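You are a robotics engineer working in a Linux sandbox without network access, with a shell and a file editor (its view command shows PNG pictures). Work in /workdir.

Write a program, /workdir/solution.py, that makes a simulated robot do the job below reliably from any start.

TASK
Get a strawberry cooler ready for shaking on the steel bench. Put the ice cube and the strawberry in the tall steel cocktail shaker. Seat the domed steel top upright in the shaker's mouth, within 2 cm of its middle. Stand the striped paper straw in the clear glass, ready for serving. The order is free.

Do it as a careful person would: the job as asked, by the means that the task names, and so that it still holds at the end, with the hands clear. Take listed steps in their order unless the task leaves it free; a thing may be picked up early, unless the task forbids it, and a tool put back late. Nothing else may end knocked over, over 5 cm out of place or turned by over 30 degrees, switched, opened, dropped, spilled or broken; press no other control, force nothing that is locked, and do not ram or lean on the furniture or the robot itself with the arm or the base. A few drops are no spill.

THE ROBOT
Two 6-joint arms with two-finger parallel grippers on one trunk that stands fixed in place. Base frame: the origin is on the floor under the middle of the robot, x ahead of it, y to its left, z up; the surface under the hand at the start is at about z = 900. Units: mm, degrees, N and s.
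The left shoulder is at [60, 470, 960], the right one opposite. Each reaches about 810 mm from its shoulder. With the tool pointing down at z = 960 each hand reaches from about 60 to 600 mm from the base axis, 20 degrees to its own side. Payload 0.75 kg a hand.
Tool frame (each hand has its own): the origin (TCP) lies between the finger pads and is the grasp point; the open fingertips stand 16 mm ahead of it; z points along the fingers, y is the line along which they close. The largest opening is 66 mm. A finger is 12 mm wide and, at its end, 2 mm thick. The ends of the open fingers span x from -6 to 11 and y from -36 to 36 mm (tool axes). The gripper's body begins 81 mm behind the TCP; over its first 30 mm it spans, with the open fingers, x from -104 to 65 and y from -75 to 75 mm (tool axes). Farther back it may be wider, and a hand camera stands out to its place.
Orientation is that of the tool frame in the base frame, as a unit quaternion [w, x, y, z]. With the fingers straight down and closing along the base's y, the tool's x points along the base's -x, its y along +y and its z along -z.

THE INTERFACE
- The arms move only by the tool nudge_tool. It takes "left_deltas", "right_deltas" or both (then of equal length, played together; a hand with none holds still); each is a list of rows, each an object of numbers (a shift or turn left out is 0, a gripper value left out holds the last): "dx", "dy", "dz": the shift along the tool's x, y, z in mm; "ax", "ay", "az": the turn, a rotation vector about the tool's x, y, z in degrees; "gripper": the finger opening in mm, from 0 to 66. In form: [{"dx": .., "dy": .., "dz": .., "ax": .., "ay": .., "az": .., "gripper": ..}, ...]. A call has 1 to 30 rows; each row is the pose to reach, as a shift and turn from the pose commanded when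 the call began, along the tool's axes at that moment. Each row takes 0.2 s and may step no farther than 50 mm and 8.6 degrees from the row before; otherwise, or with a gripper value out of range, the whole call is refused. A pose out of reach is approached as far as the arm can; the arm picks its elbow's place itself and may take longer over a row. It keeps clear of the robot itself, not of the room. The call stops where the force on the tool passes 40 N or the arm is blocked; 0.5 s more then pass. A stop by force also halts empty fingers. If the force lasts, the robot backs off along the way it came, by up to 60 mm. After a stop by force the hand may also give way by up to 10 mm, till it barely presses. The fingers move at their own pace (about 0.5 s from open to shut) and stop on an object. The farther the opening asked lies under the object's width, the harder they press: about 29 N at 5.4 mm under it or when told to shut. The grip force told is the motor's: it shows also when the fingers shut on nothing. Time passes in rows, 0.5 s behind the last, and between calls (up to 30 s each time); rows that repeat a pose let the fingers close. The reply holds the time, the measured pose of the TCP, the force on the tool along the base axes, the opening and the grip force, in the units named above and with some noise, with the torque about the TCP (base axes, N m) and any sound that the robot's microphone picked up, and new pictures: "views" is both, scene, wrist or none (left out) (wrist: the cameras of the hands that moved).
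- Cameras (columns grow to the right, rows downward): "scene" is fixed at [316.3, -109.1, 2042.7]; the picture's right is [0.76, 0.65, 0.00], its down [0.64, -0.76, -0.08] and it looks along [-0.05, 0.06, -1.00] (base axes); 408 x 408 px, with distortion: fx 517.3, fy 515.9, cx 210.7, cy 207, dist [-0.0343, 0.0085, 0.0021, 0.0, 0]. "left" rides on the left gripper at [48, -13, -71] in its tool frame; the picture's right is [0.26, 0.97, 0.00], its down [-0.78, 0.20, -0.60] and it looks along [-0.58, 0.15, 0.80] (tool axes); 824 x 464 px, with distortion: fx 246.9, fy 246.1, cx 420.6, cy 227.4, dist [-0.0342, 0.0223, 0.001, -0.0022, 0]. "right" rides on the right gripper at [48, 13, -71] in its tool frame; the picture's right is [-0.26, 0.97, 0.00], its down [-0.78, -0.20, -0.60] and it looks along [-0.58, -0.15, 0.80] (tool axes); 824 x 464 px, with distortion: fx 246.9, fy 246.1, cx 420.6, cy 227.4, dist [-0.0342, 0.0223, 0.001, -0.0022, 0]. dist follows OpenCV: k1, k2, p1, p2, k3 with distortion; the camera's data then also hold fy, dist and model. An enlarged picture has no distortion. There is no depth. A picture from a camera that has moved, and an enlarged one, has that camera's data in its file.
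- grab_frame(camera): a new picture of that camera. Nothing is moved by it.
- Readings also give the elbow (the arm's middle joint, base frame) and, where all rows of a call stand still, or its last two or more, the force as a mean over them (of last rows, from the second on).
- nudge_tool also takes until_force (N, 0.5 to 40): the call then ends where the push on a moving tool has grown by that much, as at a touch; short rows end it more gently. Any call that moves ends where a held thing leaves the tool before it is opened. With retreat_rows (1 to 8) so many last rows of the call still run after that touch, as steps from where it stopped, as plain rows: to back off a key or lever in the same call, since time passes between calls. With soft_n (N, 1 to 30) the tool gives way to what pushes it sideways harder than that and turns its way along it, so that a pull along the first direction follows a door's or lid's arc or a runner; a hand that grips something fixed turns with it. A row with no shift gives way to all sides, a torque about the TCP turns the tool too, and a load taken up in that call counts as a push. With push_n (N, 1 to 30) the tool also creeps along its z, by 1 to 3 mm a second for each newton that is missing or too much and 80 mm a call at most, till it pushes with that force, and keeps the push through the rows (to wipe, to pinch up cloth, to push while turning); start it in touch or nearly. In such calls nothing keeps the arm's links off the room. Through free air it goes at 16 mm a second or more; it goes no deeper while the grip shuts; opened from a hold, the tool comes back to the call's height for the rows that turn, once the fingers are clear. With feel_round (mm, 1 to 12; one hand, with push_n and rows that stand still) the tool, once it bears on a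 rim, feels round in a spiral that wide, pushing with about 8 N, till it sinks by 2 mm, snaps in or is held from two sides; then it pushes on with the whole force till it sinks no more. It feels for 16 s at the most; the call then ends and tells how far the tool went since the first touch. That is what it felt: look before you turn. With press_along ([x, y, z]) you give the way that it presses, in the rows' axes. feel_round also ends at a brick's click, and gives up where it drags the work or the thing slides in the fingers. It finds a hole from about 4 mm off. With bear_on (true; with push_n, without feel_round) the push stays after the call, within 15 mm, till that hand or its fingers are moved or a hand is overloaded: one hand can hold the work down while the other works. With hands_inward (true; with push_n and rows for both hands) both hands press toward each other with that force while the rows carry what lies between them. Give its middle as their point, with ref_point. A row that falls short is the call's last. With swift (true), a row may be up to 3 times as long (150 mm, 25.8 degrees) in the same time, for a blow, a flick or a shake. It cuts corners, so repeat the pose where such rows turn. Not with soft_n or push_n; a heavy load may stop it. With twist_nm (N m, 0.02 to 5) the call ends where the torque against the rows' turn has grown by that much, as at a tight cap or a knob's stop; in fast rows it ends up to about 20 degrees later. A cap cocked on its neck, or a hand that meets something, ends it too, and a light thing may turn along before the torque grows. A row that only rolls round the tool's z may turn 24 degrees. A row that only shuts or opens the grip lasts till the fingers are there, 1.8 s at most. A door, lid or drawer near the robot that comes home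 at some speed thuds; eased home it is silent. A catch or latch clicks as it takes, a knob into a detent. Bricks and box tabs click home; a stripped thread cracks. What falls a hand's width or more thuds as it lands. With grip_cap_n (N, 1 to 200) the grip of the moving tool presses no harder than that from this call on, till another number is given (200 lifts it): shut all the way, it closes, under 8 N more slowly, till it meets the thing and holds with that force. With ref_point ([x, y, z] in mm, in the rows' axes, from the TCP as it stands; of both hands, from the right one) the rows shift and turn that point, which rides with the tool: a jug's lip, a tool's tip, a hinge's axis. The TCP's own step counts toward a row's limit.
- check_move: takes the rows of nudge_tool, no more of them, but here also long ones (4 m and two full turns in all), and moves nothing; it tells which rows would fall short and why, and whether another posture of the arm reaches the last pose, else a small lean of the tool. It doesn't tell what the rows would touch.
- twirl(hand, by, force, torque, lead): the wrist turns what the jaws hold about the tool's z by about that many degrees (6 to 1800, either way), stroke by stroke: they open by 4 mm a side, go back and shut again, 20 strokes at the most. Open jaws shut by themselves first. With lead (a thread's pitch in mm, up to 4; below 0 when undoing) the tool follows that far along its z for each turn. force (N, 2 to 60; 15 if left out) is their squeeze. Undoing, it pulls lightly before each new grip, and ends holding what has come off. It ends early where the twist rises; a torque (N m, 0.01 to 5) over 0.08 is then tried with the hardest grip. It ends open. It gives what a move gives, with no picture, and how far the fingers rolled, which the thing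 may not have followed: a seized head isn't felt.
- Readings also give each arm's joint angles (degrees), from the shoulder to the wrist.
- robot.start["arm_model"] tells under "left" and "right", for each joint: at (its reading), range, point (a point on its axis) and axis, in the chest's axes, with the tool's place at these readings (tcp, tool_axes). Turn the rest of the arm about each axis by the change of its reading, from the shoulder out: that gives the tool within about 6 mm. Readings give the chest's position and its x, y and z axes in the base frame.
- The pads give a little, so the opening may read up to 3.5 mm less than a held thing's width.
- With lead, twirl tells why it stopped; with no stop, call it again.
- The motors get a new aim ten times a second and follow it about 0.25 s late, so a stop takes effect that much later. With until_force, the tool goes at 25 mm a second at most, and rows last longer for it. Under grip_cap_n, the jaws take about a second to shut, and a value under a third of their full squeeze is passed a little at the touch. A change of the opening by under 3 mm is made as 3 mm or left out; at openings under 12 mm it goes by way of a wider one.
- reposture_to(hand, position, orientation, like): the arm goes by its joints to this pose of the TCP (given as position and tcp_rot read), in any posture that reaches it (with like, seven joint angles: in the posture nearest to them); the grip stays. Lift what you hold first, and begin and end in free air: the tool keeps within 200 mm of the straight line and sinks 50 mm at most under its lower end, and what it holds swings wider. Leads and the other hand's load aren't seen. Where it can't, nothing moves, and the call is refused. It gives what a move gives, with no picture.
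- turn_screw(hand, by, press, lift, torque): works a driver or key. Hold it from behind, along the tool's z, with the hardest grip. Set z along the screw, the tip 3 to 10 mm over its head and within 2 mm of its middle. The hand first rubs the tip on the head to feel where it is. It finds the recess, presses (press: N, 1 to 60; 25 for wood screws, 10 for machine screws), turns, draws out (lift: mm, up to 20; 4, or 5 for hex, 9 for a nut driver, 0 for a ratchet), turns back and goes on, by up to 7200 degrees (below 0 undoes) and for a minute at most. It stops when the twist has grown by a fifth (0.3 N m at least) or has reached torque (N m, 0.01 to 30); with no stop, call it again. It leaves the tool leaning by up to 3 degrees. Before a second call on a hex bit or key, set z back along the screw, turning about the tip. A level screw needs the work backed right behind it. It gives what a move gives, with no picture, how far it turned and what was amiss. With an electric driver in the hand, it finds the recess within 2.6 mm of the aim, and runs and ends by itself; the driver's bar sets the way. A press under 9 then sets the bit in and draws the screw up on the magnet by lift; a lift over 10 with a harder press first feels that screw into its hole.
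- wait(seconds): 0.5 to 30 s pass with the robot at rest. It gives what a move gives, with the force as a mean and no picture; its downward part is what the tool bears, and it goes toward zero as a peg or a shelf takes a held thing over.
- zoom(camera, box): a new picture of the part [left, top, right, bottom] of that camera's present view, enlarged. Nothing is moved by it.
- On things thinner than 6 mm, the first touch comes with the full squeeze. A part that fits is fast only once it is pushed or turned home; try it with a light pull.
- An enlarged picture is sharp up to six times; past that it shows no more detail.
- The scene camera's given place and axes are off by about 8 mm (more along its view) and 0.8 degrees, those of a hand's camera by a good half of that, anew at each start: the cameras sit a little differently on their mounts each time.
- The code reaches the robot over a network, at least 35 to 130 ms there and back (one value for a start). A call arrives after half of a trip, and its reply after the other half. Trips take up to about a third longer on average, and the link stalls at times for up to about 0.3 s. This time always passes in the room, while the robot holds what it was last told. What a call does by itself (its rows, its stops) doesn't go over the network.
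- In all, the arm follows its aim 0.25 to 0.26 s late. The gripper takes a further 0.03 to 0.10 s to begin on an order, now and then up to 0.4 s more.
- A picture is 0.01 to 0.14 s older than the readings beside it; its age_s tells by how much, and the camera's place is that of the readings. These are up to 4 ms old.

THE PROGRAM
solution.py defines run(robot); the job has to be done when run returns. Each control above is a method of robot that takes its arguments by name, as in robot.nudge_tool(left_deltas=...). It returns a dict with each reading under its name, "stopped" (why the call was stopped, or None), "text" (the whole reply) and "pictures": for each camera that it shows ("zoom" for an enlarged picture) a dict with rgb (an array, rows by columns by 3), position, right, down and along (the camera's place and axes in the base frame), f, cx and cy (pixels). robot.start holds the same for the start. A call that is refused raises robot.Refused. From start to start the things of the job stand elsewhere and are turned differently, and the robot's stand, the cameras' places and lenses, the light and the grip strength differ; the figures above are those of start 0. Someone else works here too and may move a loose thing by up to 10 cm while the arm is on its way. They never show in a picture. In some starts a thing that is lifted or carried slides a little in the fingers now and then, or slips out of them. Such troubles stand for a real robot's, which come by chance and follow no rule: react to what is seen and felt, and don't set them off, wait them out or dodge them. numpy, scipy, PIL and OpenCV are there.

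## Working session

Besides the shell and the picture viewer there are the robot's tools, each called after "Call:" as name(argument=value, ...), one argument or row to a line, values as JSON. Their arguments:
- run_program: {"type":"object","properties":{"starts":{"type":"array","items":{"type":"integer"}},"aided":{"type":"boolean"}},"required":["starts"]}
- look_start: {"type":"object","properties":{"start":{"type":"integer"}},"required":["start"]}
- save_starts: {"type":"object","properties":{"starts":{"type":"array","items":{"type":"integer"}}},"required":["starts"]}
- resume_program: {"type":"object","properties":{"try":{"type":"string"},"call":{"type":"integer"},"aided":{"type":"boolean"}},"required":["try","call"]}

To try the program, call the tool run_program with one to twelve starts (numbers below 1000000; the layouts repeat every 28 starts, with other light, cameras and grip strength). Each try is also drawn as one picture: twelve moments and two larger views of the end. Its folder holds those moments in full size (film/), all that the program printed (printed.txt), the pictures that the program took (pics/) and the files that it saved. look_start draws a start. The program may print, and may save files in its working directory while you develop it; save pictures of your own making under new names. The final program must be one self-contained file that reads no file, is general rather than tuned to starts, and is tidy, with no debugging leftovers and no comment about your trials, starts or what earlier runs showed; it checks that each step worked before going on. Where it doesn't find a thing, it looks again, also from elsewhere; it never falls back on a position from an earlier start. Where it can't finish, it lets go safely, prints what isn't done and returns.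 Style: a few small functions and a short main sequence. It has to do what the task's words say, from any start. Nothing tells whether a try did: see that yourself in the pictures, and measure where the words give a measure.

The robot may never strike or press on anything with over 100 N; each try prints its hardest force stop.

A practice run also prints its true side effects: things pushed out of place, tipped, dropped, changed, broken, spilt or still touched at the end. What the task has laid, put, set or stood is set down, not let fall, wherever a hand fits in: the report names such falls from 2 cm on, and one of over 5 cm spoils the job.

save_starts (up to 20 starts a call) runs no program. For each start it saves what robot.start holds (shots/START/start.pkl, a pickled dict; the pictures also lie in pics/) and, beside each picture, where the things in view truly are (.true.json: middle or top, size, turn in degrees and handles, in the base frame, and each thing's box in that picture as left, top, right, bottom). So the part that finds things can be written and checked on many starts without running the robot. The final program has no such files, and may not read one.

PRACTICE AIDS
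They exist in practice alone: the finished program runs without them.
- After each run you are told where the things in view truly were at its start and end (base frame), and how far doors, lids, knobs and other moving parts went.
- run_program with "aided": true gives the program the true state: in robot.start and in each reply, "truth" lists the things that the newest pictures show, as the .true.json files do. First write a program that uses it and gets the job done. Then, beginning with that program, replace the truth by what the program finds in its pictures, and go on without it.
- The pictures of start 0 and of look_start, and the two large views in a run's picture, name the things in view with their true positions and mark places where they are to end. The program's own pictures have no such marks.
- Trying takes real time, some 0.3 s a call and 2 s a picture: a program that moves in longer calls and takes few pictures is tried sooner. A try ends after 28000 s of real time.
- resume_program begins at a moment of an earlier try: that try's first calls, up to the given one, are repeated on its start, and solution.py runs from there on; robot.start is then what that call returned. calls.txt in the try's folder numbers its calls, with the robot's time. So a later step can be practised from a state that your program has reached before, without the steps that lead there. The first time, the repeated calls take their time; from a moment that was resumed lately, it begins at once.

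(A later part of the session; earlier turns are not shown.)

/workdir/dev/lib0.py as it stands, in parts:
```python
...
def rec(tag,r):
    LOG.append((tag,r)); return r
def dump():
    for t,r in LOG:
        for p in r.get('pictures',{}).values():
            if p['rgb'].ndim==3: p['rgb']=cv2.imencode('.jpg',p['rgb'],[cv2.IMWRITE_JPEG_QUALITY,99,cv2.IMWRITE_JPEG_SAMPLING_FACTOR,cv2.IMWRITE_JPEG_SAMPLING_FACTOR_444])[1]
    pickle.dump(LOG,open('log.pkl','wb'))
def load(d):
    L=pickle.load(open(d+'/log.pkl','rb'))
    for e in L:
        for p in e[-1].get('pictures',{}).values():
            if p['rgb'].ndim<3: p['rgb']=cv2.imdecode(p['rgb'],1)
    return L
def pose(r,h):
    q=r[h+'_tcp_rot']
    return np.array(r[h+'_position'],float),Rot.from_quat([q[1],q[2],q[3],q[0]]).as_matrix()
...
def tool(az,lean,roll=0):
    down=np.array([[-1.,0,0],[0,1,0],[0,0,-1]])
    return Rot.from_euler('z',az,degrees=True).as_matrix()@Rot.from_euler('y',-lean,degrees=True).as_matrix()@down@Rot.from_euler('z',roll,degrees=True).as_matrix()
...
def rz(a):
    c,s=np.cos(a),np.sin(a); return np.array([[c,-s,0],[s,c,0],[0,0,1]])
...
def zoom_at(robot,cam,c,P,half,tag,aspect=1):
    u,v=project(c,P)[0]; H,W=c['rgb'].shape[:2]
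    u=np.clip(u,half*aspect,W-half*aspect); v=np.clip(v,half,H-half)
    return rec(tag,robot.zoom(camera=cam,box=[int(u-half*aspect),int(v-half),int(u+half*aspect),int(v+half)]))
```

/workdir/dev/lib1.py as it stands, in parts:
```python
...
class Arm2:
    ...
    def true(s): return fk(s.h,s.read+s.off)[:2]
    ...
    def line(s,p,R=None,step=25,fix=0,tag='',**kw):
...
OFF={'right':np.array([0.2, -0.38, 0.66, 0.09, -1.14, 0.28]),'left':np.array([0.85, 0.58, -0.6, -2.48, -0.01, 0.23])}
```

Call:
resume_program(
  try="007_start0",
  call=10,
  aided=true,
)

```text
start 0: the program ran to its end; ended at 214 s after 117 calls; force stops 0; side effects: straw broken; picture: runs/012_start0/film.png
truly, at the start (base frame, mm): ice cube middle [451.0, -231.0, 912.0], turned -171.0 degrees; cocktail shaker middle [448.0, -79.0, 971.0], turned 126.0 degrees; hulled strawberry middle [287.0, -161.0, 916.0], turned 33.0 degrees; shaker top middle [321.0, -303.0, 946.0], turned 89.0 degrees; paper straw middle [332.0, 4.0, 904.0], turned -93.0 degrees; water glass top [439.0, 130.0, 912.0], turned 150.0 degrees; probe thermometer middle [467.0, 393.0, 909.0], turned -93.0 degrees; mini oven temperature dial middle [566.0, -555.0, 1093.0], turned to 0.0 degrees (shut 0.0, open 270.0); mini oven timer dial middle [566.0, -555.0, 994.0], turned to 0.0 degrees (shut 0.0, open 270.0); mini oven door middle [591.0, -336.0, 1044.0], turned to -0.0 degrees (shut 0.0, open 88.0); microwave door middle [576.0, 303.0, 1051.0], turned to 0.0 degrees (shut 0.0, open 100.0); soup bowl middle [433.0, 795.0, 926.0], turned -92.0 degrees; water glass middle [439.0, 130.0, 949.0], turned 150.0 degrees
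truly, at the end (base frame, mm): ice cube middle [451.0, -231.0, 912.0], turned -171.0 degrees; cocktail shaker middle [448.0, -79.0, 971.0], turned 126.0 degrees; hulled strawberry middle [287.0, -161.0, 916.0], turned 33.0 degrees; shaker top middle [321.0, -303.0, 946.0], turned 89.0 degrees; paper straw middle [334.0, 5.0, 904.0], turned -94.0 degrees; water glass top [439.0, 130.0, 912.0], turned 150.0 degrees; water glass middle [439.0, 130.0, 949.0], turned 150.0 degrees; microwave start button middle [545.0, 38.0, 950.0], slid to -0.0 (shut 0.0, open 2.0); microwave time dial middle [538.0, 60.0, 1057.0], turned to 0.0 degrees (shut 0.0, open 330.0); microwave stop button middle [548.0, 82.0, 950.0], slid to -0.0 (shut 0.0, open 2.0); mini oven door middle [591.0, -336.0, 1044.0], turned to -0.0 degrees (shut 0.0, open 88.0); probe thermometer middle [467.0, 393.0, 909.0], turned -93.0 degrees
truly, parts that move: mini oven temperature dial turns from 0 (shut) to 270 (open) degrees: 0 at the start, 0 to 0 on the way, 0 at the end; mini oven timer dial turns from 0 (shut) to 270 (open) degrees: 0 at the start, 0 to 0 on the way, 0 at the end; mini oven door turns from 0 (shut) to 88 (open) degrees: -0 at the start, -0 to -0 on the way, -0 at the end; microwave door turns from 0 (shut) to 100 (open) degrees: 0 at the start, 0 to 0 on the way, 0 at the end; microwave start button slides from 0 (shut) to 2 (open) mm: -0 at the start, -0 to -0 on the way, -0 at the end; microwave time dial turns from 0 (shut) to 330 (open) degrees: 0 at the start, 0 to 0 on the way, 0 at the end; microwave stop button slides from 0 (shut) to 2 (open) mm: -0 at the start, -0 to -0 on the way, -0 at the end
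7.8 24>7.1/3.7(2.0) 33>7.5/2.6(2.6) 16>9.0/0.1(1.7) 33>8.7/0.0(3.4) 21>8.3/0.0(2.6) 22>8.8/0.0(2.0) 31>7.7/0.7(2.9) 23>9.2/0.0(2.0) 25>7.7/0.9(2.8) 15>8.2/0.1(2.2)
7.4 29>7.5/2.6(2.2) 24>7.5/2.2(2.0) 20>8.0/0.1(2.3) 30>7.1/3.3(2.3) 20>7.8/0.0(2.4) 23>7.7/1.0(2.4) 17>7.3/1.3(2.1) 22>7.1/2.9(2.5) 18>7.1/2.5(1.6) 19>8.2/0.0(1.8)
7.0 29>7.5/1.0(2.9) 19>6.0/12.5(1.8) 24>6.0/12.6(1.9) 34>7.8/0.1(2.8) 34>6.8/1.9(3.4) 29>6.8/1.7(2.9) 25>7.7/0.0(2.2) 20>6.8/1.8(2.3) 17>7.0/1.1(1.6) 34>7.8/0.1(2.8)
6.6 25>7.5/0.0(2.2) 16>6.0/10.6(1.6) 26>7.0/1.4(2.8) 30>7.8/0.1(2.6) 26>6.6/2.3(2.1) 33>7.7/0.0(2.6) 15>6.5/4.0(1.4) 24>6.5/0.1(2.4) 24>5.8/2.2(2.0) 15>6.0/0.7(1.6)
6.2 27>6.1/0.2(2.4) 31>6.3/0.1(2.6) 26>5.8/3.0(2.4) 20>6.8/0.0(1.8) 31>7.7/0.0(2.7) 25>7.0/0.1(2.1) 24>6.1/0.2(2.2) 29>6.5/0.0(2.9) 17>7.0/0.0(1.6) 30>6.1/0.4(2.5)
5.5 28>5.8/1.7(2.4) 30>6.1/0.0(2.4) 18>6.5/0.1(1.8) 30>5.8/2.6(3.1) 18>6.0/1.6(6.0) 16>6.1/0.1(1.6) 31>6.1/0.1(3.1) 31>5.1/25.5(3.1)
```

```bash
cd /workdir && cat > dev/e6.py <<'E'

def run(robot):
    def g(w,n=1,dx=0,**kw):
        r=robot.nudge_tool(left_deltas=[dict(gripper=w,dx=dx) if w is not None else dict(dx=dx)]*n,**kw); return r
    f=lambda r,t0:'%.2f:%.1f/%.1f'%(r['time']-t0,r['left_grip_width'],r['left_finger_force'])
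    rng=np.random.default_rng(1)
    print('free, no cap')
    for a in (40,25,16,12.5):
        out=[]
        for w in(7.4,7.4,7.4,7.4,7,7,6.6,6.6):
            o=g(a); r=g(w); out.append('%.1f>%.1f(%.1f)'%(o['left_grip_width'],r['left_grip_width'],r['time']-o['time']))
        print(a,*out)
    print('small steps')
    o=g(20); out=[]
    for w in(19,18,17,16,14,12,11,10.5,10,9.5,9,8.5,8,7.5,7,6.5,6,5,4,3,2,1,0): r=g(w); out.append('%s>%s'%(w,f(r,o['time']))); o=r
    print(*out)
    print('capped, short calls')
    o=g(66); out=[f(g(0,1,.3,grip_cap_n=3),o['time'])]
    for i in range(4): out.append('g'+f(robot.grab_frame(camera='scene'),o['time']))
    for i in range(3): out.append('w'+f(robot.wait(seconds=.5),o['time']))
    for i in range(10): out.append('n'+f(g(None,1,.3*(-1)**i),o['time']))
    print(*out)
E
(cat dev/lib0.py dev/lib1.py; cat dev/e6.py) > solution.py
```

```text
(no output)
```

Call:
resume_program(
  try="007_start0",
  call=1,
  aided=true,
)

```text
start 0: the program crashed; ended at 93 s after 91 calls; force stops 0; side effects: none; picture: runs/013_start0/film.png
truly, at the start (base frame, mm): ice cube middle [451.0, -231.0, 912.0], turned -171.0 degrees; cocktail shaker middle [448.0, -79.0, 971.0], turned 126.0 degrees; hulled strawberry middle [287.0, -161.0, 916.0], turned 33.0 degrees; shaker top middle [321.0, -303.0, 946.0], turned 89.0 degrees; paper straw middle [332.0, 4.0, 904.0], turned -93.0 degrees; water glass top [439.0, 130.0, 912.0], turned 150.0 degrees; probe thermometer middle [467.0, 393.0, 909.0], turned -93.0 degrees; mini oven temperature dial middle [566.0, -555.0, 1093.0], turned to 0.0 degrees (shut 0.0, open 270.0); mini oven timer dial middle [566.0, -555.0, 994.0], turned to 0.0 degrees (shut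 0.0, open 270.0); mini oven door middle [591.0, -336.0, 1044.0], turned to -0.0 degrees (shut 0.0, open 88.0); microwave door middle [576.0, 303.0, 1051.0], turned to 0.0 degrees (shut 0.0, open 100.0); soup bowl middle [433.0, 795.0, 926.0], turned -92.0 degrees; water glass middle [439.0, 130.0, 949.0], turned 150.0 degrees
truly, at the end (base frame, mm): ice cube middle [451.0, -231.0, 912.0], turned -171.0 degrees; cocktail shaker middle [448.0, -79.0, 971.0], turned 126.0 degrees; hulled strawberry middle [287.0, -161.0, 916.0], turned 33.0 degrees; shaker top middle [321.0, -303.0, 946.0], turned 89.0 degrees; paper straw middle [332.0, 4.0, 904.0], turned -93.0 degrees; water glass top [439.0, 130.0, 912.0], turned 150.0 degrees; probe thermometer middle [467.0, 393.0, 909.0], turned -93.0 degrees; mini oven door middle [591.0, -336.0, 1044.0], turned to -0.0 degrees (shut 0.0, open 88.0); microwave door middle [576.0, 303.0, 1051.0], turned to 0.0 degrees (shut 0.0, open 100.0); mini oven temperature dial middle [566.0, -555.0, 1093.0], turned to 0.0 degrees (shut 0.0, open 270.0); mini oven timer dial middle [566.0, -555.0, 994.0], turned to 0.0 degrees (shut 0.0, open 270.0); soup bowl middle [433.0, 795.0, 926.0], turned -92.0 degrees; water glass middle [439.0, 130.0, 949.0], turned 150.0 degrees; microwave time dial middle [538.0, 60.0, 1057.0], turned to 0.0 degrees (shut 0.0, open 330.0)
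truly, parts that move: mini oven temperature dial turns from 0 (shut) to 270 (open) degrees: 0 at the start, 0 to 0 on the way, 0 at the end; mini oven timer dial turns from 0 (shut) to 270 (open) degrees: 0 at the start, 0 to 0 on the way, 0 at the end; mini oven door turns from 0 (shut) to 88 (open) degrees: -0 at the start, -0 to -0 on the way, -0 at the end; microwave door turns from 0 (shut) to 100 (open) degrees: 0 at the start, 0 to 0 on the way, 0 at the end; microwave time dial turns from 0 (shut) to 330 (open) degrees: 0 at the start, 0 to 0 on the way, 0 at the end
free, no cap
40 40.0>8.0(0.9) 40.0>8.0(1.0) 40.0>8.0(1.0) 40.0>8.0(1.0) 40.0>6.0(1.0) 40.0>6.0(1.4) 40.0>6.0(1.0) 40.0>6.0(1.0)
25 25.0>8.0(0.9) 25.0>8.0(1.0) 25.0>8.0(1.0) 25.0>8.0(1.0) 25.0>6.0(1.0) 25.0>6.0(1.0) 25.0>6.0(1.0) 25.0>6.0(1.0)
16 16.0>8.0(0.8) 16.0>8.0(1.2) 16.0>8.0(1.0) 16.0>8.0(0.9) 16.0>7.8(1.0) 16.0>7.8(1.2) 16.0>5.8(1.0) 15.8>7.5(0.9)
12.5 12.6>7.0(0.8) 12.1>8.2(0.8) 12.1>8.2(1.0) 12.2>6.5(1.0) 12.4>6.8(0.8) 12.8>7.7(0.8) 12.6>7.1(1.0) 12.2>6.3(0.9)
small steps
19>0.80:20.2/0.0 18>0.80:17.3/0.0 17>0.80:17.3/0.1 16>0.80:17.3/0.0 14>0.80:14.3/0.0 12>1.30:11.2/0.1 11>0.70:11.2/0.0 10.5>0.80:11.2/0.0 10>1.00:10.4/0.0 9.5>0.80:10.4/0.0 9>0.80:10.4/0.2 8.5>1.00:7.7/0.1 8>0.80:7.7/0.1 7.5>0.80:7.7/0.1 7>0.80:7.7/0.1 6.5>0.80:7.7/0.0 6>0.70:7.7/0.1 5>1.40:5.4/0.0 4>0.70:5.4/0.1 3>1.40:3.2/0.0 2>0.70:3.2/0.0 1>1.30:0.0/22.3 0>0.90:0.0/22.6
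capped, short calls
Traceback (most recent call last):
  File "solution.py", line 144, in run
    for i in range(4): out.append('g'+f(robot.grab_frame(camera='scene'),o['time']))
                                      ~^^^^^^^^^^^^^^^^^^^^^^^^^^^^^^^^^^^^^^^^^^^^
  File "solution.py", line 130, in <lambda>
    f=lambda r,t0:'%.2f:%.1f/%.1f'%(r['time']-t0,r['left_grip_width'],r['left_finger_force'])
                                    ~^^^^^^^^
KeyError: 'time'
```

```bash
cd /workdir && cat > dev/e6.py <<'E'

def run(robot):
    def g(w,n=1,dx=0,**kw):
        r=robot.nudge_tool(left_deltas=[dict(gripper=float(w),dx=dx) if w is not None else dict(dx=dx)]*n,**kw); return r
    f=lambda r,t0:'%.2f:%.1f/%.1f'%(r['time']-t0,r['left_grip_width'],r['left_finger_force'])
    rng=np.random.default_rng(1); D=[]; o=g(30)
    for i in range(300):
        w=rng.uniform(12,36) if i%2 else rng.uniform(5.5,9.5) if i<200 else o['left_grip_width']-rng.uniform(3,8)
        r=g(w); D.append([o['left_grip_width'],w,r['left_grip_width'],r['time']-o['time'],r['left_finger_force']]); o=r
    np.save('g.npy',D)
    print('capped, short calls')
    o=g(66); out=[f(g(0,1,.3,grip_cap_n=3),o['time'])]
    for i in range(3): out.append('w'+f(robot.wait(seconds=.5),o['time']))
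    for i in range(12): out.append('n'+f(g(None,1,.3*(-1)**i),o['time']))
    print(*out)
E
(cat dev/lib0.py dev/lib1.py; cat dev/e6.py) > solution.py
```

```text
(no output)
```

Call:
resume_program(
  try="007_start0",
  call=1,
)

```text
start 0: the program ran to its end; ended at 316 s after 318 calls; force stops 0; side effects: none; picture: runs/014_start0/film.png
truly, at the start (base frame, mm): ice cube middle [451.0, -231.0, 912.0], turned -171.0 degrees; cocktail shaker middle [448.0, -79.0, 971.0], turned 126.0 degrees; hulled strawberry middle [287.0, -161.0, 916.0], turned 33.0 degrees; shaker top middle [321.0, -303.0, 946.0], turned 89.0 degrees; paper straw middle [332.0, 4.0, 904.0], turned -93.0 degrees; water glass top [439.0, 130.0, 912.0], turned 150.0 degrees; probe thermometer middle [467.0, 393.0, 909.0], turned -93.0 degrees; mini oven temperature dial middle [566.0, -555.0, 1093.0], turned to 0.0 degrees (shut 0.0, open 270.0); mini oven timer dial middle [566.0, -555.0, 994.0], turned to 0.0 degrees (shut 0.0, open 270.0); mini oven door middle [591.0, -336.0, 1044.0], turned to -0.0 degrees (shut 0.0, open 88.0); microwave door middle [576.0, 303.0, 1051.0], turned to 0.0 degrees (shut 0.0, open 100.0); soup bowl middle [433.0, 795.0, 926.0], turned -92.0 degrees; water glass middle [439.0, 130.0, 949.0], turned 150.0 degrees
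truly, at the end (base frame, mm): ice cube middle [451.0, -231.0, 912.0], turned -171.0 degrees; cocktail shaker middle [448.0, -79.0, 971.0], turned 126.0 degrees; hulled strawberry middle [287.0, -161.0, 916.0], turned 33.0 degrees; shaker top middle [321.0, -303.0, 946.0], turned 89.0 degrees; paper straw middle [332.0, 4.0, 904.0], turned -93.0 degrees; water glass top [439.0, 130.0, 912.0], turned 150.0 degrees; probe thermometer middle [467.0, 393.0, 909.0], turned -93.0 degrees; mini oven door middle [591.0, -336.0, 1044.0], turned to -0.0 degrees (shut 0.0, open 88.0); microwave door middle [576.0, 303.0, 1051.0], turned to 0.0 degrees (shut 0.0, open 100.0); mini oven temperature dial middle [566.0, -555.0, 1093.0], turned to 0.0 degrees (shut 0.0, open 270.0); mini oven timer dial middle [566.0, -555.0, 994.0], turned to 0.0 degrees (shut 0.0, open 270.0); soup bowl middle [433.0, 795.0, 926.0], turned -92.0 degrees; water glass middle [439.0, 130.0, 949.0], turned 150.0 degrees; microwave time dial middle [538.0, 60.0, 1057.0], turned to 0.0 degrees (shut 0.0, open 330.0)
truly, parts that move: mini oven temperature dial turns from 0 (shut) to 270 (open) degrees: 0 at the start, 0 to 0 on the way, 0 at the end; mini oven timer dial turns from 0 (shut) to 270 (open) degrees: 0 at the start, 0 to 0 on the way, 0 at the end; mini oven door turns from 0 (shut) to 88 (open) degrees: -0 at the start, -0 to -0 on the way, -0 at the end; microwave door turns from 0 (shut) to 100 (open) degrees: 0 at the start, 0 to 0 on the way, 0 at the end; microwave time dial turns from 0 (shut) to 330 (open) degrees: 0 at the start, 0 to 0 on the way, 0 at the end
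capped, short calls
4.50:0.0/0.0 w5.60:0.0/0.0 w6.70:0.0/0.2 w7.80:0.0/0.1 n8.50:0.0/0.0 n9.30:0.0/0.0 n10.10:0.0/0.1 n10.90:0.0/0.1 n11.70:0.0/0.1 n12.50:0.0/0.0 n13.30:0.0/0.0 n14.00:0.0/0.1 n14.80:0.0/0.1 n15.60:0.0/0.0 n16.40:0.0/0.1 n17.20:0.0/0.1
```

```bash
cd /workdir && python3 - <<'E'
import numpy as np,cv2
D=np.load('runs/014_start0/g.npy')
im=np.full((900,1300,3),255,np.uint8)
def plot(x,y,row,x0,x1,col):
    for k in range(int(x0),int(x1)+1):
        u=int(20+(k-x0)/(x1-x0)*1260); cv2.line(im,(u,row*300),(u,row*300+290),(220,220,220)); cv2.putText(im,str(k),(u-5,row*300+295),0,.35,0)
    for k in(-2,-1,0,1,2): cv2.line(im,(0,row*300+150-k*65),(1300,row*300+150-k*65),(200,200,200))
    for a,b,c in zip(x,y,col): cv2.circle(im,(int(20+(a-x0)/(x1-x0)*1260),int(row*300+150-b*65)),3,c,-1)
i=np.arange(len(D));c=D[:,1]<D[:,0]; col=np.array([(0,0,255) if k<200 else (255,0,0) for k in i])
plot((D[:,0]-D[:,1])[c],(D[:,2]-D[:,1])[c],0,2,31,col[c].tolist())
plot((D[:,1]-D[:,0])[~c],(D[:,2]-D[:,1])[~c],1,0,31,col[~c].tolist())
m=c&(i<200);plot(D[m,1],(D[:,2]-D[:,1])[m],2,5,10,col[m].tolist())
cv2.imwrite('dev/a.png',im)
E
```

```text
(no output)
```

View /workdir/dev/a.png

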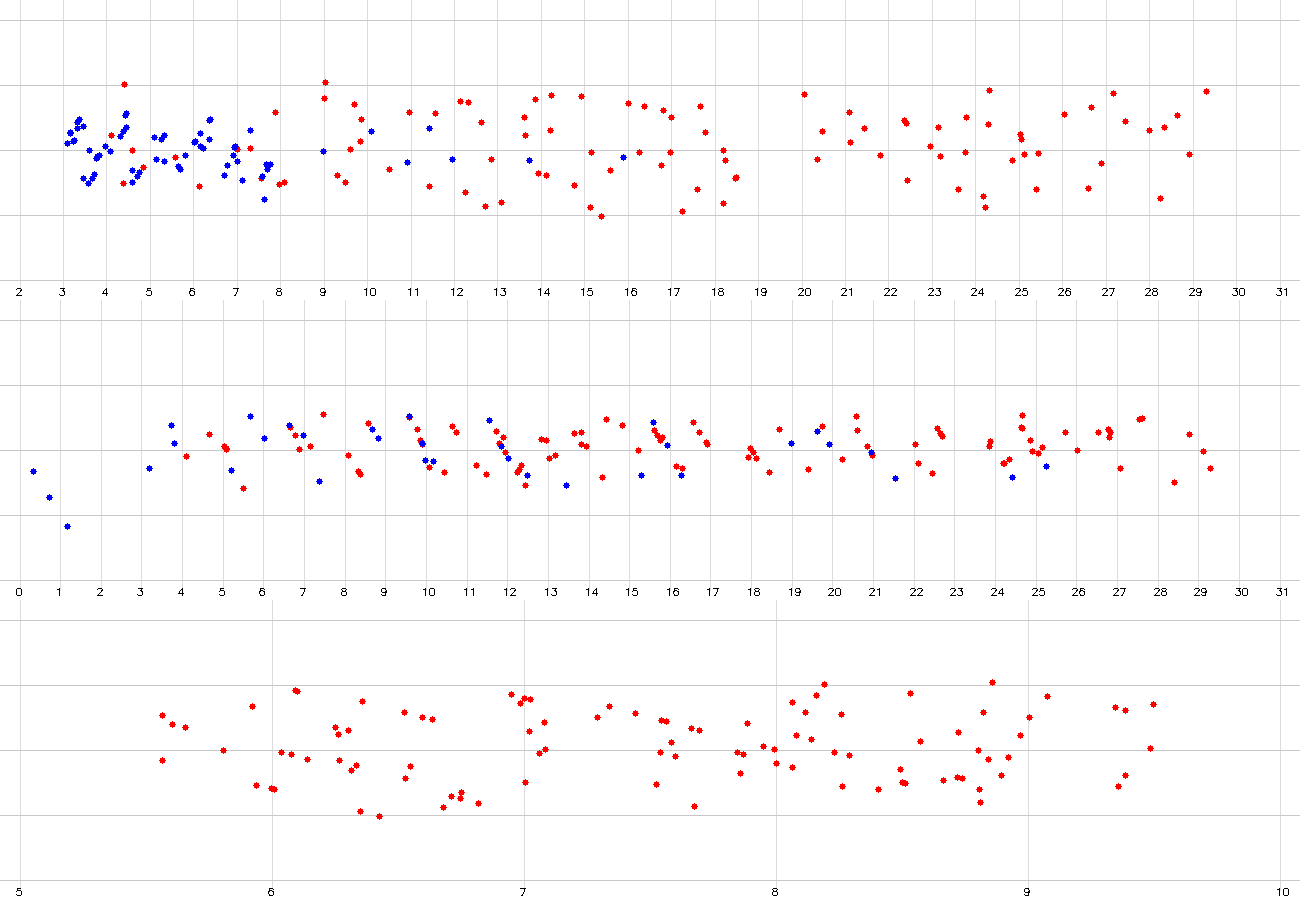

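```bash
cd /workdir && python3 - <<'E'
import numpy as np
np.set_printoptions(suppress=True,linewidth=200)
D=np.load('runs/014_start0/g.npy')[:200:2]
fr=D[:,0]%1
for f in np.unique(fr.round(1)):
    m=np.abs(fr-f)<.05
    print(f,' '.join('%.1f>%.1f=%.1f'%tuple(d[:3]) for d in D[m]))
E
```

```text
0.0 35.0>6.1=6.0 35.0>6.7=6.0 25.0>6.8=6.0 23.0>6.0=6.0 18.0>8.5=8.0 19.0>7.4=8.0 36.0>9.3=10.0 19.0>6.1=6.0 35.0>7.6=8.0 15.0>8.0=8.0 34.0>5.7=6.0 25.0>7.3=8.0 33.0>7.9=7.8 32.0>8.2=8.2 24.0>9.1=9.9 16.0>7.0=7.8 23.0>7.8=7.8 32.0>8.4=7.8 19.0>6.8=6.1 24.0>5.8=5.8 19.0>8.5=8.2 27.0>7.0=7.8 23.0>7.0=7.7
0.1 29.1>7.7=8.0 31.1>6.3=6.1 14.1>6.5=6.1 30.1>8.3=8.2 15.1>7.0=6.5 31.1>8.7=8.2 23.1>6.3=6.1
0.2 12.2>8.1=8.3 29.2>8.8=8.7 27.2>8.7=8.3 34.2>8.8=8.2 33.2>8.1=8.3 12.2>6.5=6.3 29.2>8.1=8.7 27.2>8.7=8.3 26.2>9.4=10.0 34.2>5.6=6.1 19.2>9.5=10.2 18.2>8.9=8.5
0.3 31.3>6.3=6.5 22.3>5.9=6.6 30.3>7.9=8.3 34.3>8.3=8.8 34.3>6.3=6.6
0.4 30.4>6.1=7.0 35.4>6.1=7.0 18.4>8.6=8.7 13.4>8.8=8.8 20.4>7.7=6.8 22.4>8.2=9.0 29.4>6.3=6.6 20.4>8.1=8.8
0.5 14.5>8.9=8.8 18.5>6.4=7.1 27.5>7.0=7.3 17.5>6.5=7.1 16.5>6.6=7.1 15.5>7.5=7.0 15.5>9.4=8.8 32.5>7.1=7.0 23.5>9.4=9.0 26.5>8.7=9.0
0.6 23.6>6.6=7.1 12.6>8.2=9.2 22.6>9.0=9.2 23.6>6.4=5.4 32.6>6.0=5.4 23.6>6.0=5.4
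0.7 16.7>8.8=9.4 19.7>8.3=7.7 16.7>7.1=7.1 20.7>5.9=5.4 28.7>7.6=7.7 19.7>7.1=7.5 35.7>8.5=9.4
0.8 23.8>7.5=7.5 32.8>9.0=9.5 21.8>7.9=7.5 16.8>9.5=9.5 30.8>7.6=7.5 21.8>6.7=5.8 21.8>6.4=5.4 23.8>5.6=5.4
0.9 29.9>7.5=8.0 21.9>8.8=8.0 21.9>7.7=8.0 12.9>8.5=8.0 30.9>6.7=6.0 21.9>6.3=6.0 30.9>8.0=8.0 12.9>8.1=7.8 17.9>8.9=9.9 20.9>7.3=7.8 30.9>6.7=5.8 34.9>8.0=7.8 20.9>7.0=7.8 29.9>5.6=6.0
```

```bash
cd /workdir && cat > dev/e6.py <<'E'

def run(robot):
    def g(w,n=1,dx=0,**kw):
        r=robot.nudge_tool(left_deltas=[dict(gripper=float(w),dx=dx) if w is not None else dict(dx=dx)]*n,**kw); return r
    f=lambda r:'%.1f/%.1f'%(r['left_grip_width'],r['left_finger_force'])
    out=[]
    for i in range(10):
        g(66); o=g([12,12,12,12,16,16,16,30,30,30][i]); r=g(6); out.append(f(o)+'>'+f(r)+'>'+f(robot.wait(seconds=2)))
    print(*out,sep='\n'); g(25)
E
(cat dev/lib0.py dev/lib1.py; cat dev/e6.py) > solution.py
```

```text
(no output)
```

Call:
resume_program(
  try="007_start0",
  call=10,
)

```text
start 0: the program ran to its end; ended at 85 s after 41 calls; force stops 0; side effects: straw broken; picture: runs/015_start0/film.png
truly, at the start (base frame, mm): ice cube middle [451.0, -231.0, 912.0], turned -171.0 degrees; cocktail shaker middle [448.0, -79.0, 971.0], turned 126.0 degrees; hulled strawberry middle [287.0, -161.0, 916.0], turned 33.0 degrees; shaker top middle [321.0, -303.0, 946.0], turned 89.0 degrees; paper straw middle [332.0, 4.0, 904.0], turned -93.0 degrees; water glass top [439.0, 130.0, 912.0], turned 150.0 degrees; probe thermometer middle [467.0, 393.0, 909.0], turned -93.0 degrees; mini oven temperature dial middle [566.0, -555.0, 1093.0], turned to 0.0 degrees (shut 0.0, open 270.0); mini oven timer dial middle [566.0, -555.0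, 994.0], turned to 0.0 degrees (shut 0.0, open 270.0); mini oven door middle [591.0, -336.0, 1044.0], turned to -0.0 degrees (shut 0.0, open 88.0); microwave door middle [576.0, 303.0, 1051.0], turned to 0.0 degrees (shut 0.0, open 100.0); soup bowl middle [433.0, 795.0, 926.0], turned -92.0 degrees; water glass middle [439.0, 130.0, 949.0], turned 150.0 degrees
truly, at the end (base frame, mm): ice cube middle [451.0, -231.0, 912.0], turned -171.0 degrees; cocktail shaker middle [448.0, -79.0, 971.0], turned 126.0 degrees; hulled strawberry middle [287.0, -161.0, 916.0], turned 33.0 degrees; shaker top middle [321.0, -303.0, 946.0], turned 89.0 degrees; paper straw middle [333.0, 5.0, 903.0], turned 86.0 degrees; water glass top [439.0, 130.0, 912.0], turned 150.0 degrees; water glass middle [439.0, 130.0, 949.0], turned 150.0 degrees; microwave start button middle [545.0, 38.0, 950.0], slid to -0.0 (shut 0.0, open 2.0); microwave time dial middle [538.0, 60.0, 1057.0], turned to 0.0 degrees (shut 0.0, open 330.0); microwave stop button middle [548.0, 82.0, 950.0], slid to -0.0 (shut 0.0, open 2.0); mini oven door middle [591.0, -336.0, 1044.0], turned to -0.0 degrees (shut 0.0, open 88.0); probe thermometer middle [467.0, 393.0, 909.0], turned -93.0 degrees
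truly, parts that move: mini oven temperature dial turns from 0 (shut) to 270 (open) degrees: 0 at the start, 0 to 0 on the way, 0 at the end; mini oven timer dial turns from 0 (shut) to 270 (open) degrees: 0 at the start, 0 to 0 on the way, 0 at the end; mini oven door turns from 0 (shut) to 88 (open) degrees: -0 at the start, -0 to -0 on the way, -0 at the end; microwave door turns from 0 (shut) to 100 (open) degrees: 0 at the start, 0 to 0 on the way, 0 at the end; microwave start button slides from 0 (shut) to 2 (open) mm: -0 at the start, -0 to -0 on the way, -0 at the end; microwave time dial turns from 0 (shut) to 330 (open) degrees: 0 at the start, 0 to 0 on the way, 0 at the end; microwave stop button slides from 0 (shut) to 2 (open) mm: -0 at the start, -0 to -0 on the way, -0 at the end
12.2/0.1>6.5/0.1>6.1/0.0
12.1/0.0>4.9/17.2>4.9/17.7
11.7/0.0>6.1/1.1>6.1/1.9
12.2/0.0>6.5/0.1>6.5/0.2
16.3/0.0>6.6/0.1>6.6/0.1
16.2/0.0>6.5/0.1>6.5/0.2
16.0/0.0>6.1/0.8>6.1/1.0
29.9/0.0>6.3/1.1>6.3/0.8
29.9/0.0>6.3/0.9>6.3/0.8
29.9/0.2>6.3/1.0>6.3/1.0
```

```bash
cd /workdir && cat > dev/e6.py <<'E'

def run(robot):
    def g(w,n=1,dx=0,**kw):
        r=robot.nudge_tool(left_deltas=[dict(gripper=float(w),dx=dx) if w is not None else dict(dx=dx)]*n,**kw); return r
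    f=lambda r:'%.1f/%.1f'%(r['left_grip_width'],r['left_finger_force'])
    out=[];rng=np.random.default_rng(2)
    for i in range(50):
        o=g(rng.uniform(13,26)); r=g(7.8,3,grip_cap_n=3); out.append('%.1f'%o['left_grip_width']+'>'+f(r))
    print(*out); g(25)
E
(cat dev/lib0.py dev/lib1.py; cat dev/e6.py) > solution.py
```

```text
(no output)
```

Call:
resume_program(
  try="007_start0",
  call=10,
)

```text
start 0: the program ran to its end; ended at 166 s after 101 calls; force stops 0; side effects: none; picture: runs/016_start0/film.png
truly, at the start (base frame, mm): ice cube middle [451.0, -231.0, 912.0], turned -171.0 degrees; cocktail shaker middle [448.0, -79.0, 971.0], turned 126.0 degrees; hulled strawberry middle [287.0, -161.0, 916.0], turned 33.0 degrees; shaker top middle [321.0, -303.0, 946.0], turned 89.0 degrees; paper straw middle [332.0, 4.0, 904.0], turned -93.0 degrees; water glass top [439.0, 130.0, 912.0], turned 150.0 degrees; probe thermometer middle [467.0, 393.0, 909.0], turned -93.0 degrees; mini oven temperature dial middle [566.0, -555.0, 1093.0], turned to 0.0 degrees (shut 0.0, open 270.0); mini oven timer dial middle [566.0, -555.0, 994.0], turned to 0.0 degrees (shut 0.0, open 270.0); mini oven door middle [591.0, -336.0, 1044.0], turned to -0.0 degrees (shut 0.0, open 88.0); microwave door middle [576.0, 303.0, 1051.0], turned to 0.0 degrees (shut 0.0, open 100.0); soup bowl middle [433.0, 795.0, 926.0], turned -92.0 degrees; water glass middle [439.0, 130.0, 949.0], turned 150.0 degrees
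truly, at the end (base frame, mm): ice cube middle [451.0, -231.0, 912.0], turned -171.0 degrees; cocktail shaker middle [448.0, -79.0, 971.0], turned 126.0 degrees; hulled strawberry middle [287.0, -161.0, 916.0], turned 33.0 degrees; shaker top middle [321.0, -303.0, 946.0], turned 89.0 degrees; paper straw middle [334.0, 5.0, 904.0], turned -94.0 degrees; water glass top [439.0, 130.0, 912.0], turned 150.0 degrees; water glass middle [439.0, 130.0, 949.0], turned 150.0 degrees; microwave start button middle [545.0, 38.0, 950.0], slid to -0.0 (shut 0.0, open 2.0); microwave time dial middle [538.0, 60.0, 1057.0], turned to 0.0 degrees (shut 0.0, open 330.0); microwave stop button middle [548.0, 82.0, 950.0], slid to -0.0 (shut 0.0, open 2.0); mini oven door middle [591.0, -336.0, 1044.0], turned to -0.0 degrees (shut 0.0, open 88.0); probe thermometer middle [467.0, 393.0, 909.0], turned -93.0 degrees
truly, parts that move: mini oven temperature dial turns from 0 (shut) to 270 (open) degrees: 0 at the start, 0 to 0 on the way, 0 at the end; mini oven timer dial turns from 0 (shut) to 270 (open) degrees: 0 at the start, 0 to 0 on the way, 0 at the end; mini oven door turns from 0 (shut) to 88 (open) degrees: -0 at the start, -0 to -0 on the way, -0 at the end; microwave door turns from 0 (shut) to 100 (open) degrees: 0 at the start, 0 to 0 on the way, 0 at the end; microwave start button slides from 0 (shut) to 2 (open) mm: -0 at the start, -0 to -0 on the way, -0 at the end; microwave time dial turns from 0 (shut) to 330 (open) degrees: 0 at the start, 0 to 0 on the way, 0 at the end; microwave stop button slides from 0 (shut) to 2 (open) mm: -0 at the start, -0 to -0 on the way, -0 at the end
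16.0>7.7/0.9 16.8>7.3/2.6 23.3>7.3/2.2 14.3>7.5/1.1 20.6>7.5/1.0 22.4>7.7/0.3 15.6>7.5/0.9 13.4>7.5/1.8 16.3>8.8/0.1 21.8>7.7/0.6 20.7>8.0/0.2 15.0>8.0/0.1 19.0>7.7/0.0 21.8>7.7/0.5 18.5>7.5/0.9 21.4>7.5/1.3 25.5>8.3/0.0 22.3>7.7/0.0 17.7>8.0/0.1 15.0>7.1/3.3 17.2>7.7/0.1 19.7>7.3/1.2 24.3>8.7/0.0 22.6>7.1/2.7 17.2>7.3/1.5 25.3>8.7/0.0 19.6>7.8/0.0 21.8>7.7/0.2 14.6>7.8/0.0 14.8>7.1/1.5 15.1>7.1/1.9 24.1>8.3/0.0 21.4>7.3/1.3 24.3>8.8/0.0 21.8>7.7/0.1 18.5>7.5/1.0 19.6>7.7/0.2 20.6>7.1/2.2 24.1>8.8/0.0 18.9>7.5/0.0 24.5>9.2/0.1 21.1>7.1/2.2 24.1>7.1/2.5 19.2>8.3/0.0 22.3>8.7/0.1 17.7>7.8/0.0 19.7>7.3/1.5 16.3>8.7/0.2 14.6>7.7/0.1 13.8>7.3/1.1
```

```bash
cd /workdir && head -16 runs/006_start0/calls.txt
cat > dev/e6.py <<'E'

def run(robot):
    def g(w,n=1,dx=0,**kw):
        r=robot.nudge_tool(right_deltas=[dict(gripper=float(w),dx=dx) if w is not None else dict(dx=dx)]*n,**kw); return r
    f=lambda r:'%.1f/%.1f'%(r['right_grip_width'],r['right_finger_force'])
    out=[];rng=np.random.default_rng(2); print(robot.start['right_position'],f(robot.start))
    for i in range(30):
        o=g(rng.uniform(38,52)); r=g(0,3,grip_cap_n=3); out.append('%.1f'%o['right_grip_width']+'>'+f(r)+'>'+f(robot.wait(seconds=5)))
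    print(*out); g(50)
E
(cat dev/lib0.py dev/lib1.py; cat dev/e6.py) > solution.py
```

```text
1 2.8 s nudge_tool
2 5.0 s nudge_tool
3 8.9 s nudge_tool
4 11.1 s nudge_tool
5 12.1 s nudge_tool
6 13.0 s nudge_tool
7 14.0 s nudge_tool
8 15.8 s nudge_tool
9 16.8 s nudge_tool
10 17.8 s nudge_tool
11 18.8 s nudge_tool
12 22.2 s nudge_tool
13 23.8 s nudge_tool
14 25.8 s nudge_tool
15 28.1 s nudge_tool
16 29.2 s nudge_tool
```

Call:
resume_program(
  try="006_start0",
  call=11,
)

```text
start 0: the program ran to its end; ended at 289 s after 91 calls; force stops 0; side effects: none; picture: runs/017_start0/film.png
truly, at the start (base frame, mm): ice cube middle [451.0, -231.0, 912.0], turned -171.0 degrees; cocktail shaker middle [448.0, -79.0, 971.0], turned 126.0 degrees; hulled strawberry middle [287.0, -161.0, 916.0], turned 33.0 degrees; shaker top middle [321.0, -303.0, 946.0], turned 89.0 degrees; paper straw middle [332.0, 4.0, 904.0], turned -93.0 degrees; water glass top [439.0, 130.0, 912.0], turned 150.0 degrees; probe thermometer middle [467.0, 393.0, 909.0], turned -93.0 degrees; mini oven temperature dial middle [566.0, -555.0, 1093.0], turned to 0.0 degrees (shut 0.0, open 270.0); mini oven timer dial middle [566.0, -555.0, 994.0], turned to 0.0 degrees (shut 0.0, open 270.0); mini oven door middle [591.0, -336.0, 1044.0], turned to -0.0 degrees (shut 0.0, open 88.0); microwave door middle [576.0, 303.0, 1051.0], turned to 0.0 degrees (shut 0.0, open 100.0); soup bowl middle [433.0, 795.0, 926.0], turned -92.0 degrees; water glass middle [439.0, 130.0, 949.0], turned 150.0 degrees
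truly, at the end (base frame, mm): ice cube middle [451.0, -231.0, 912.0], turned -171.0 degrees; cocktail shaker middle [448.0, -79.0, 971.0], turned 126.0 degrees; hulled strawberry middle [287.0, -161.0, 916.0], turned 33.0 degrees; shaker top middle [321.0, -303.0, 946.0], turned 89.0 degrees; paper straw middle [332.0, 4.0, 904.0], turned -93.0 degrees; water glass top [439.0, 130.0, 912.0], turned 150.0 degrees; water glass middle [439.0, 130.0, 949.0], turned 150.0 degrees; microwave time dial middle [538.0, 60.0, 1057.0], turned to 0.0 degrees (shut 0.0, open 330.0); microwave stop button middle [548.0, 82.0, 950.0], slid to -0.0 (shut 0.0, open 2.0); microwave start button middle [545.0, 38.0, 950.0], slid to -0.0 (shut 0.0, open 2.0); microwave door middle [576.0, 303.0, 1051.0], turned to 0.0 degrees (shut 0.0, open 100.0); probe thermometer middle [467.0, 393.0, 909.0], turned -93.0 degrees; mini oven door middle [591.0, -336.0, 1044.0], turned to -0.0 degrees (shut 0.0, open 88.0)
truly, parts that move: mini oven temperature dial turns from 0 (shut) to 270 (open) degrees: 0 at the start, 0 to 0 on the way, 0 at the end; mini oven timer dial turns from 0 (shut) to 270 (open) degrees: 0 at the start, 0 to 0 on the way, 0 at the end; mini oven door turns from 0 (shut) to 88 (open) degrees: -0 at the start, -0 to -0 on the way, -0 at the end; microwave door turns from 0 (shut) to 100 (open) degrees: 0 at the start, 0 to 0 on the way, 0 at the end; microwave time dial turns from 0 (shut) to 330 (open) degrees: 0 at the start, 0 to 0 on the way, 0 at the end; microwave start button slides from 0 (shut) to 2 (open) mm: -0 at the start, -0 to -0 on the way, -0 at the end; microwave stop button slides from 0 (shut) to 2 (open) mm: -0 at the start, -0 to -0 on the way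, -0 at the end
[288.4, -160.4, 919.7] 50.0/0.0
42.0>29.6/1.8>29.6/1.9 42.7>28.7/4.0>28.7/2.8 49.8>29.6/1.7>29.6/2.0 39.4>28.7/2.7>28.7/3.5 46.8>29.1/3.1>29.1/3.2 47.9>28.9/3.1>28.9/2.7 41.0>29.1/2.6>29.1/2.7 38.9>28.6/3.8>28.6/3.8 41.7>29.4/1.5>29.4/2.7 47.4>29.2/2.4>29.2/1.9 46.2>29.1/2.3>29.1/2.5 40.1>29.1/2.6>29.1/2.6 44.0>28.7/3.5>28.7/3.5 47.8>29.4/2.0>29.4/2.2 43.4>28.9/3.6>28.9/3.3 46.9>29.1/2.9>29.1/2.5 51.0>27.9/2.6>28.2/4.1 47.3>28.9/1.8>28.9/2.5 43.9>28.7/2.5>28.7/2.0 40.8>28.7/2.3>28.7/2.6 42.7>28.4/3.3>28.4/3.3 45.4>28.2/4.0>28.2/3.7 50.2>28.9/2.0>28.9/2.3 49.0>28.4/3.0>28.4/3.6 42.3>28.6/2.5>28.6/2.5 50.5>29.2/0.8>29.2/1.5 44.2>27.9/3.6>27.9/3.6 47.8>27.9/3.3>27.9/3.2 39.8>28.1/2.8>28.1/2.8 38.9>27.7/4.0>27.7/3.5
```

```bash
cd /workdir && cat > dev/e6.py <<'E'

def run(robot):
    import builtins
    b=Arm2(robot,'left',OFF['left']); up=np.array([0,0,1.]); say=builtins.print; builtins.print=lambda *a,**k:None
    def g(w,n=1,**kw):
        r=robot.nudge_tool(left_deltas=[dict(gripper=float(w))]*n,**kw); return r
    f=lambda r:'%.1f/%.1f'%(r['left_grip_width'],r['left_finger_force'])
    def straw():
        t=[t for t in robot.grab_frame(camera='scene')['truth'] if t['name']=='paper straw'][0]; return t
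    rng=np.random.default_rng(2); b.line(b.true()[0]+up*30); b.line(b.true()[0]-up*20,fix=1)
    for x,z in((4,13),(4,10),(4,6),(4,2),(4,-3),(4,-10)):
        t=straw(); d=rz(np.radians(t['yaw']+90))[:,0]; R=tool(t['yaw']+90,33)
        P=np.array(t['centre'])-d*84-R@[x,0,z]
        b.line(P,R,step=8,fix=3); out=[]; order=7.9
        for i in range(25):
            g(rng.uniform(13,20)); r=g(order,3,grip_cap_n=3); out.append(f(r))
            if r['left_finger_force']>1.0: break
            order=min(order,r['left_grip_width']-.1)
        b.line(P+up*50,R); b.line(P+up*50+[0,40,0],R); b.line(P+up*50,R); t=straw(); say(z,*out,'|',f(b.r),t['centre'],t['yaw'],t['tilt'])
        b.line(P+up*1,R,step=8,fix=1); g(20)
    b.line(P+up*50,R)
E
(cat dev/lib0.py dev/lib1.py; cat dev/e6.py) > solution.py
```

```text
(no output)
```

Call:
resume_program(
  try="007_start0",
  call=10,
  aided=true,
)

```text
start 0: the program ran to its end; ended at 165 s after 129 calls; force stops 0; side effects: none; picture: runs/018_start0/film.png
truly, at the start (base frame, mm): ice cube middle [451.0, -231.0, 912.0], turned -171.0 degrees; cocktail shaker middle [448.0, -79.0, 971.0], turned 126.0 degrees; hulled strawberry middle [287.0, -161.0, 916.0], turned 33.0 degrees; shaker top middle [321.0, -303.0, 946.0], turned 89.0 degrees; paper straw middle [332.0, 4.0, 904.0], turned -93.0 degrees; water glass top [439.0, 130.0, 912.0], turned 150.0 degrees; probe thermometer middle [467.0, 393.0, 909.0], turned -93.0 degrees; mini oven temperature dial middle [566.0, -555.0, 1093.0], turned to 0.0 degrees (shut 0.0, open 270.0); mini oven timer dial middle [566.0, -555.0, 994.0], turned to 0.0 degrees (shut 0.0, open 270.0); mini oven door middle [591.0, -336.0, 1044.0], turned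 to -0.0 degrees (shut 0.0, open 88.0); microwave door middle [576.0, 303.0, 1051.0], turned to 0.0 degrees (shut 0.0, open 100.0); soup bowl middle [433.0, 795.0, 926.0], turned -92.0 degrees; water glass middle [439.0, 130.0, 949.0], turned 150.0 degrees
truly, at the end (base frame, mm): ice cube middle [451.0, -231.0, 912.0], turned -171.0 degrees; cocktail shaker middle [448.0, -79.0, 971.0], turned 126.0 degrees; hulled strawberry middle [287.0, -161.0, 916.0], turned 33.0 degrees; shaker top middle [321.0, -303.0, 946.0], turned 89.0 degrees; paper straw middle [329.0, -14.0, 904.0], turned -100.0 degrees; water glass top [439.0, 130.0, 912.0], turned 150.0 degrees; water glass middle [439.0, 130.0, 949.0], turned 150.0 degrees; microwave start button middle [545.0, 38.0, 950.0], slid to -0.0 (shut 0.0, open 2.0); microwave stop button middle [548.0, 82.0, 950.0], slid to -0.0 (shut 0.0, open 2.0); microwave time dial middle [538.0, 60.0, 1057.0], turned to 0.0 degrees (shut 0.0, open 330.0); mini oven door middle [591.0, -336.0, 1044.0], turned to -0.0 degrees (shut 0.0, open 88.0); probe thermometer middle [467.0, 393.0, 909.0], turned -93.0 degrees
truly, parts that move: mini oven temperature dial turns from 0 (shut) to 270 (open) degrees: 0 at the start, 0 to 0 on the way, 0 at the end; mini oven timer dial turns from 0 (shut) to 270 (open) degrees: 0 at the start, 0 to 0 on the way, 0 at the end; mini oven door turns from 0 (shut) to 88 (open) degrees: -0 at the start, -0 to -0 on the way, -0 at the end; microwave door turns from 0 (shut) to 100 (open) degrees: 0 at the start, 0 to 0 on the way, 0 at the end; microwave start button slides from 0 (shut) to 2 (open) mm: -0 at the start, -0 to -0 on the way, -0 at the end; microwave time dial turns from 0 (shut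) to 330 (open) degrees: 0 at the start, 0 to 0 on the way, 0 at the end; microwave stop button slides from 0 (shut) to 2 (open) mm: -0 at the start, -0 to -0 on the way, -0 at the end
13 8.7/0.2 8.5/1.9 | 8.7/0.0 [332.0, 3.0, 904.0] -91.0 90
10 9.4/0.1 8.7/0.0 8.5/0.0 7.7/1.8 | 7.7/1.9 [331.0, -5.0, 951.0] -99.0 90
6 7.7/1.3 | 7.7/1.1 [330.0, -9.0, 950.0] -100.0 90
2 7.5/1.7 | 7.5/1.5 [329.0, -7.0, 954.0] -98.0 91
-3 8.8/0.1 7.8/0.1 8.0/0.2 7.1/0.0 8.3/0.0 7.1/0.1 7.1/0.0 7.5/0.1 6.5/0.0 5.6/1.7 | 5.6/1.6 [329.0, -10.0, 955.0] -100.0 90
-10 9.4/0.0 7.5/0.0 7.0/0.0 6.6/0.1 7.5/0.2 7.0/0.0 6.0/0.1 6.8/0.1 4.8/0.2 5.4/0.1 5.8/0.1 4.4/1.2 | 4.4/0.9 [330.0, -10.0, 952.0] -99.0 90
```

```bash
cd /workdir && tail -22 runs/006_start0/calls.txt
```

```text
50 78.2 s nudge_tool
51 79.2 s nudge_tool
52 81.1 s nudge_tool
53 82.1 s nudge_tool
54 83.2 s nudge_tool
55 84.2 s nudge_tool
56 86.3 s nudge_tool
57 87.8 s nudge_tool
58 89.8 s nudge_tool
59 92.8 s nudge_tool
60 93.8 s nudge_tool
61 94.8 s nudge_tool
62 94.9 s grab_frame
63 95.0 s zoom
64 96.7 s nudge_tool
65 98.2 s nudge_tool
66 98.3 s grab_frame
67 98.4 s zoom
68 100.0 s nudge_tool
69 102.5 s nudge_tool
70 102.6 s grab_frame
71 102.7 s zoom
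```

```bash
cd /workdir && cat > dev/e7.py <<'E'

def run(robot):
    import builtins
    a=Arm2(robot,'right',OFF['right']);b=Arm2(robot,'left',OFF['left']); up=np.array([0,0,1.]); say=builtins.print; builtins.print=lambda *a,**k:None
    def tr():
        T={t['name']:t for t in robot.grab_frame(camera='scene')['truth'] if 'centre' in t}
        if 'cocktail shaker' not in T or 'shaker top' not in T: T={t['name']:t for t in robot.grab_frame(camera='left')['truth'] if 'centre' in t}
        return T['cocktail shaker'],T['shaker top']
    def spy(P,tag,half=40):
        r=rec('spy',robot.grab_frame(camera='left')); z=zoom_at(robot,'left',r['pictures']['left'],P,half,tag,1.776); z['lp']=pose(a.r,'left')
    R=tool(45,35); s,t=tr(); p,Q=a.true(); c=Q.T@(np.array(t['centre'])-p); say(s['centre'],t['centre'],t['tilt'],t['foot_top_z'],c)
    spy(np.array(t['centre'])-up*15,'held',66)
    for dx,dy,tilt in((0,0,0),(2,2,0),(3.5,3.5,0),(-3.5,3.5,0),(-5,-5,0),(5,-5,0),(7,7,0),(0,0,5),(0,0,-10)):
        s,t=tr(); R=tool(45,35+tilt); P=np.r_[s['centre'][:2],1042+46.5]+[dx,dy,0]-R@c
        a.line(P+up*25,R);a.line(P+up*10,R,fix=3); s0,t0=tr()
        a.line(P-up*8,R,step=4); a.line(P-up*15,R,step=4); s,t=tr()
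        say((dx,dy,tilt),np.subtract(t0['centre'],s0['centre']),'->',np.subtract(t['centre'],s['centre']),t['tilt'],'shaker',np.subtract(s['centre'],s0['centre']),s['tilt'],a.r['right_ft_force'],a.r['stopped'],(a.true()[0]-P).round(1))
        spy(np.array(t['centre'])-up*15,'down',66)
        a.line(P+up*30,R,step=6)
    dump()
E
(cat dev/lib0.py dev/lib1.py; cat dev/e7.py) > solution.py
```

```text
(no output)
```

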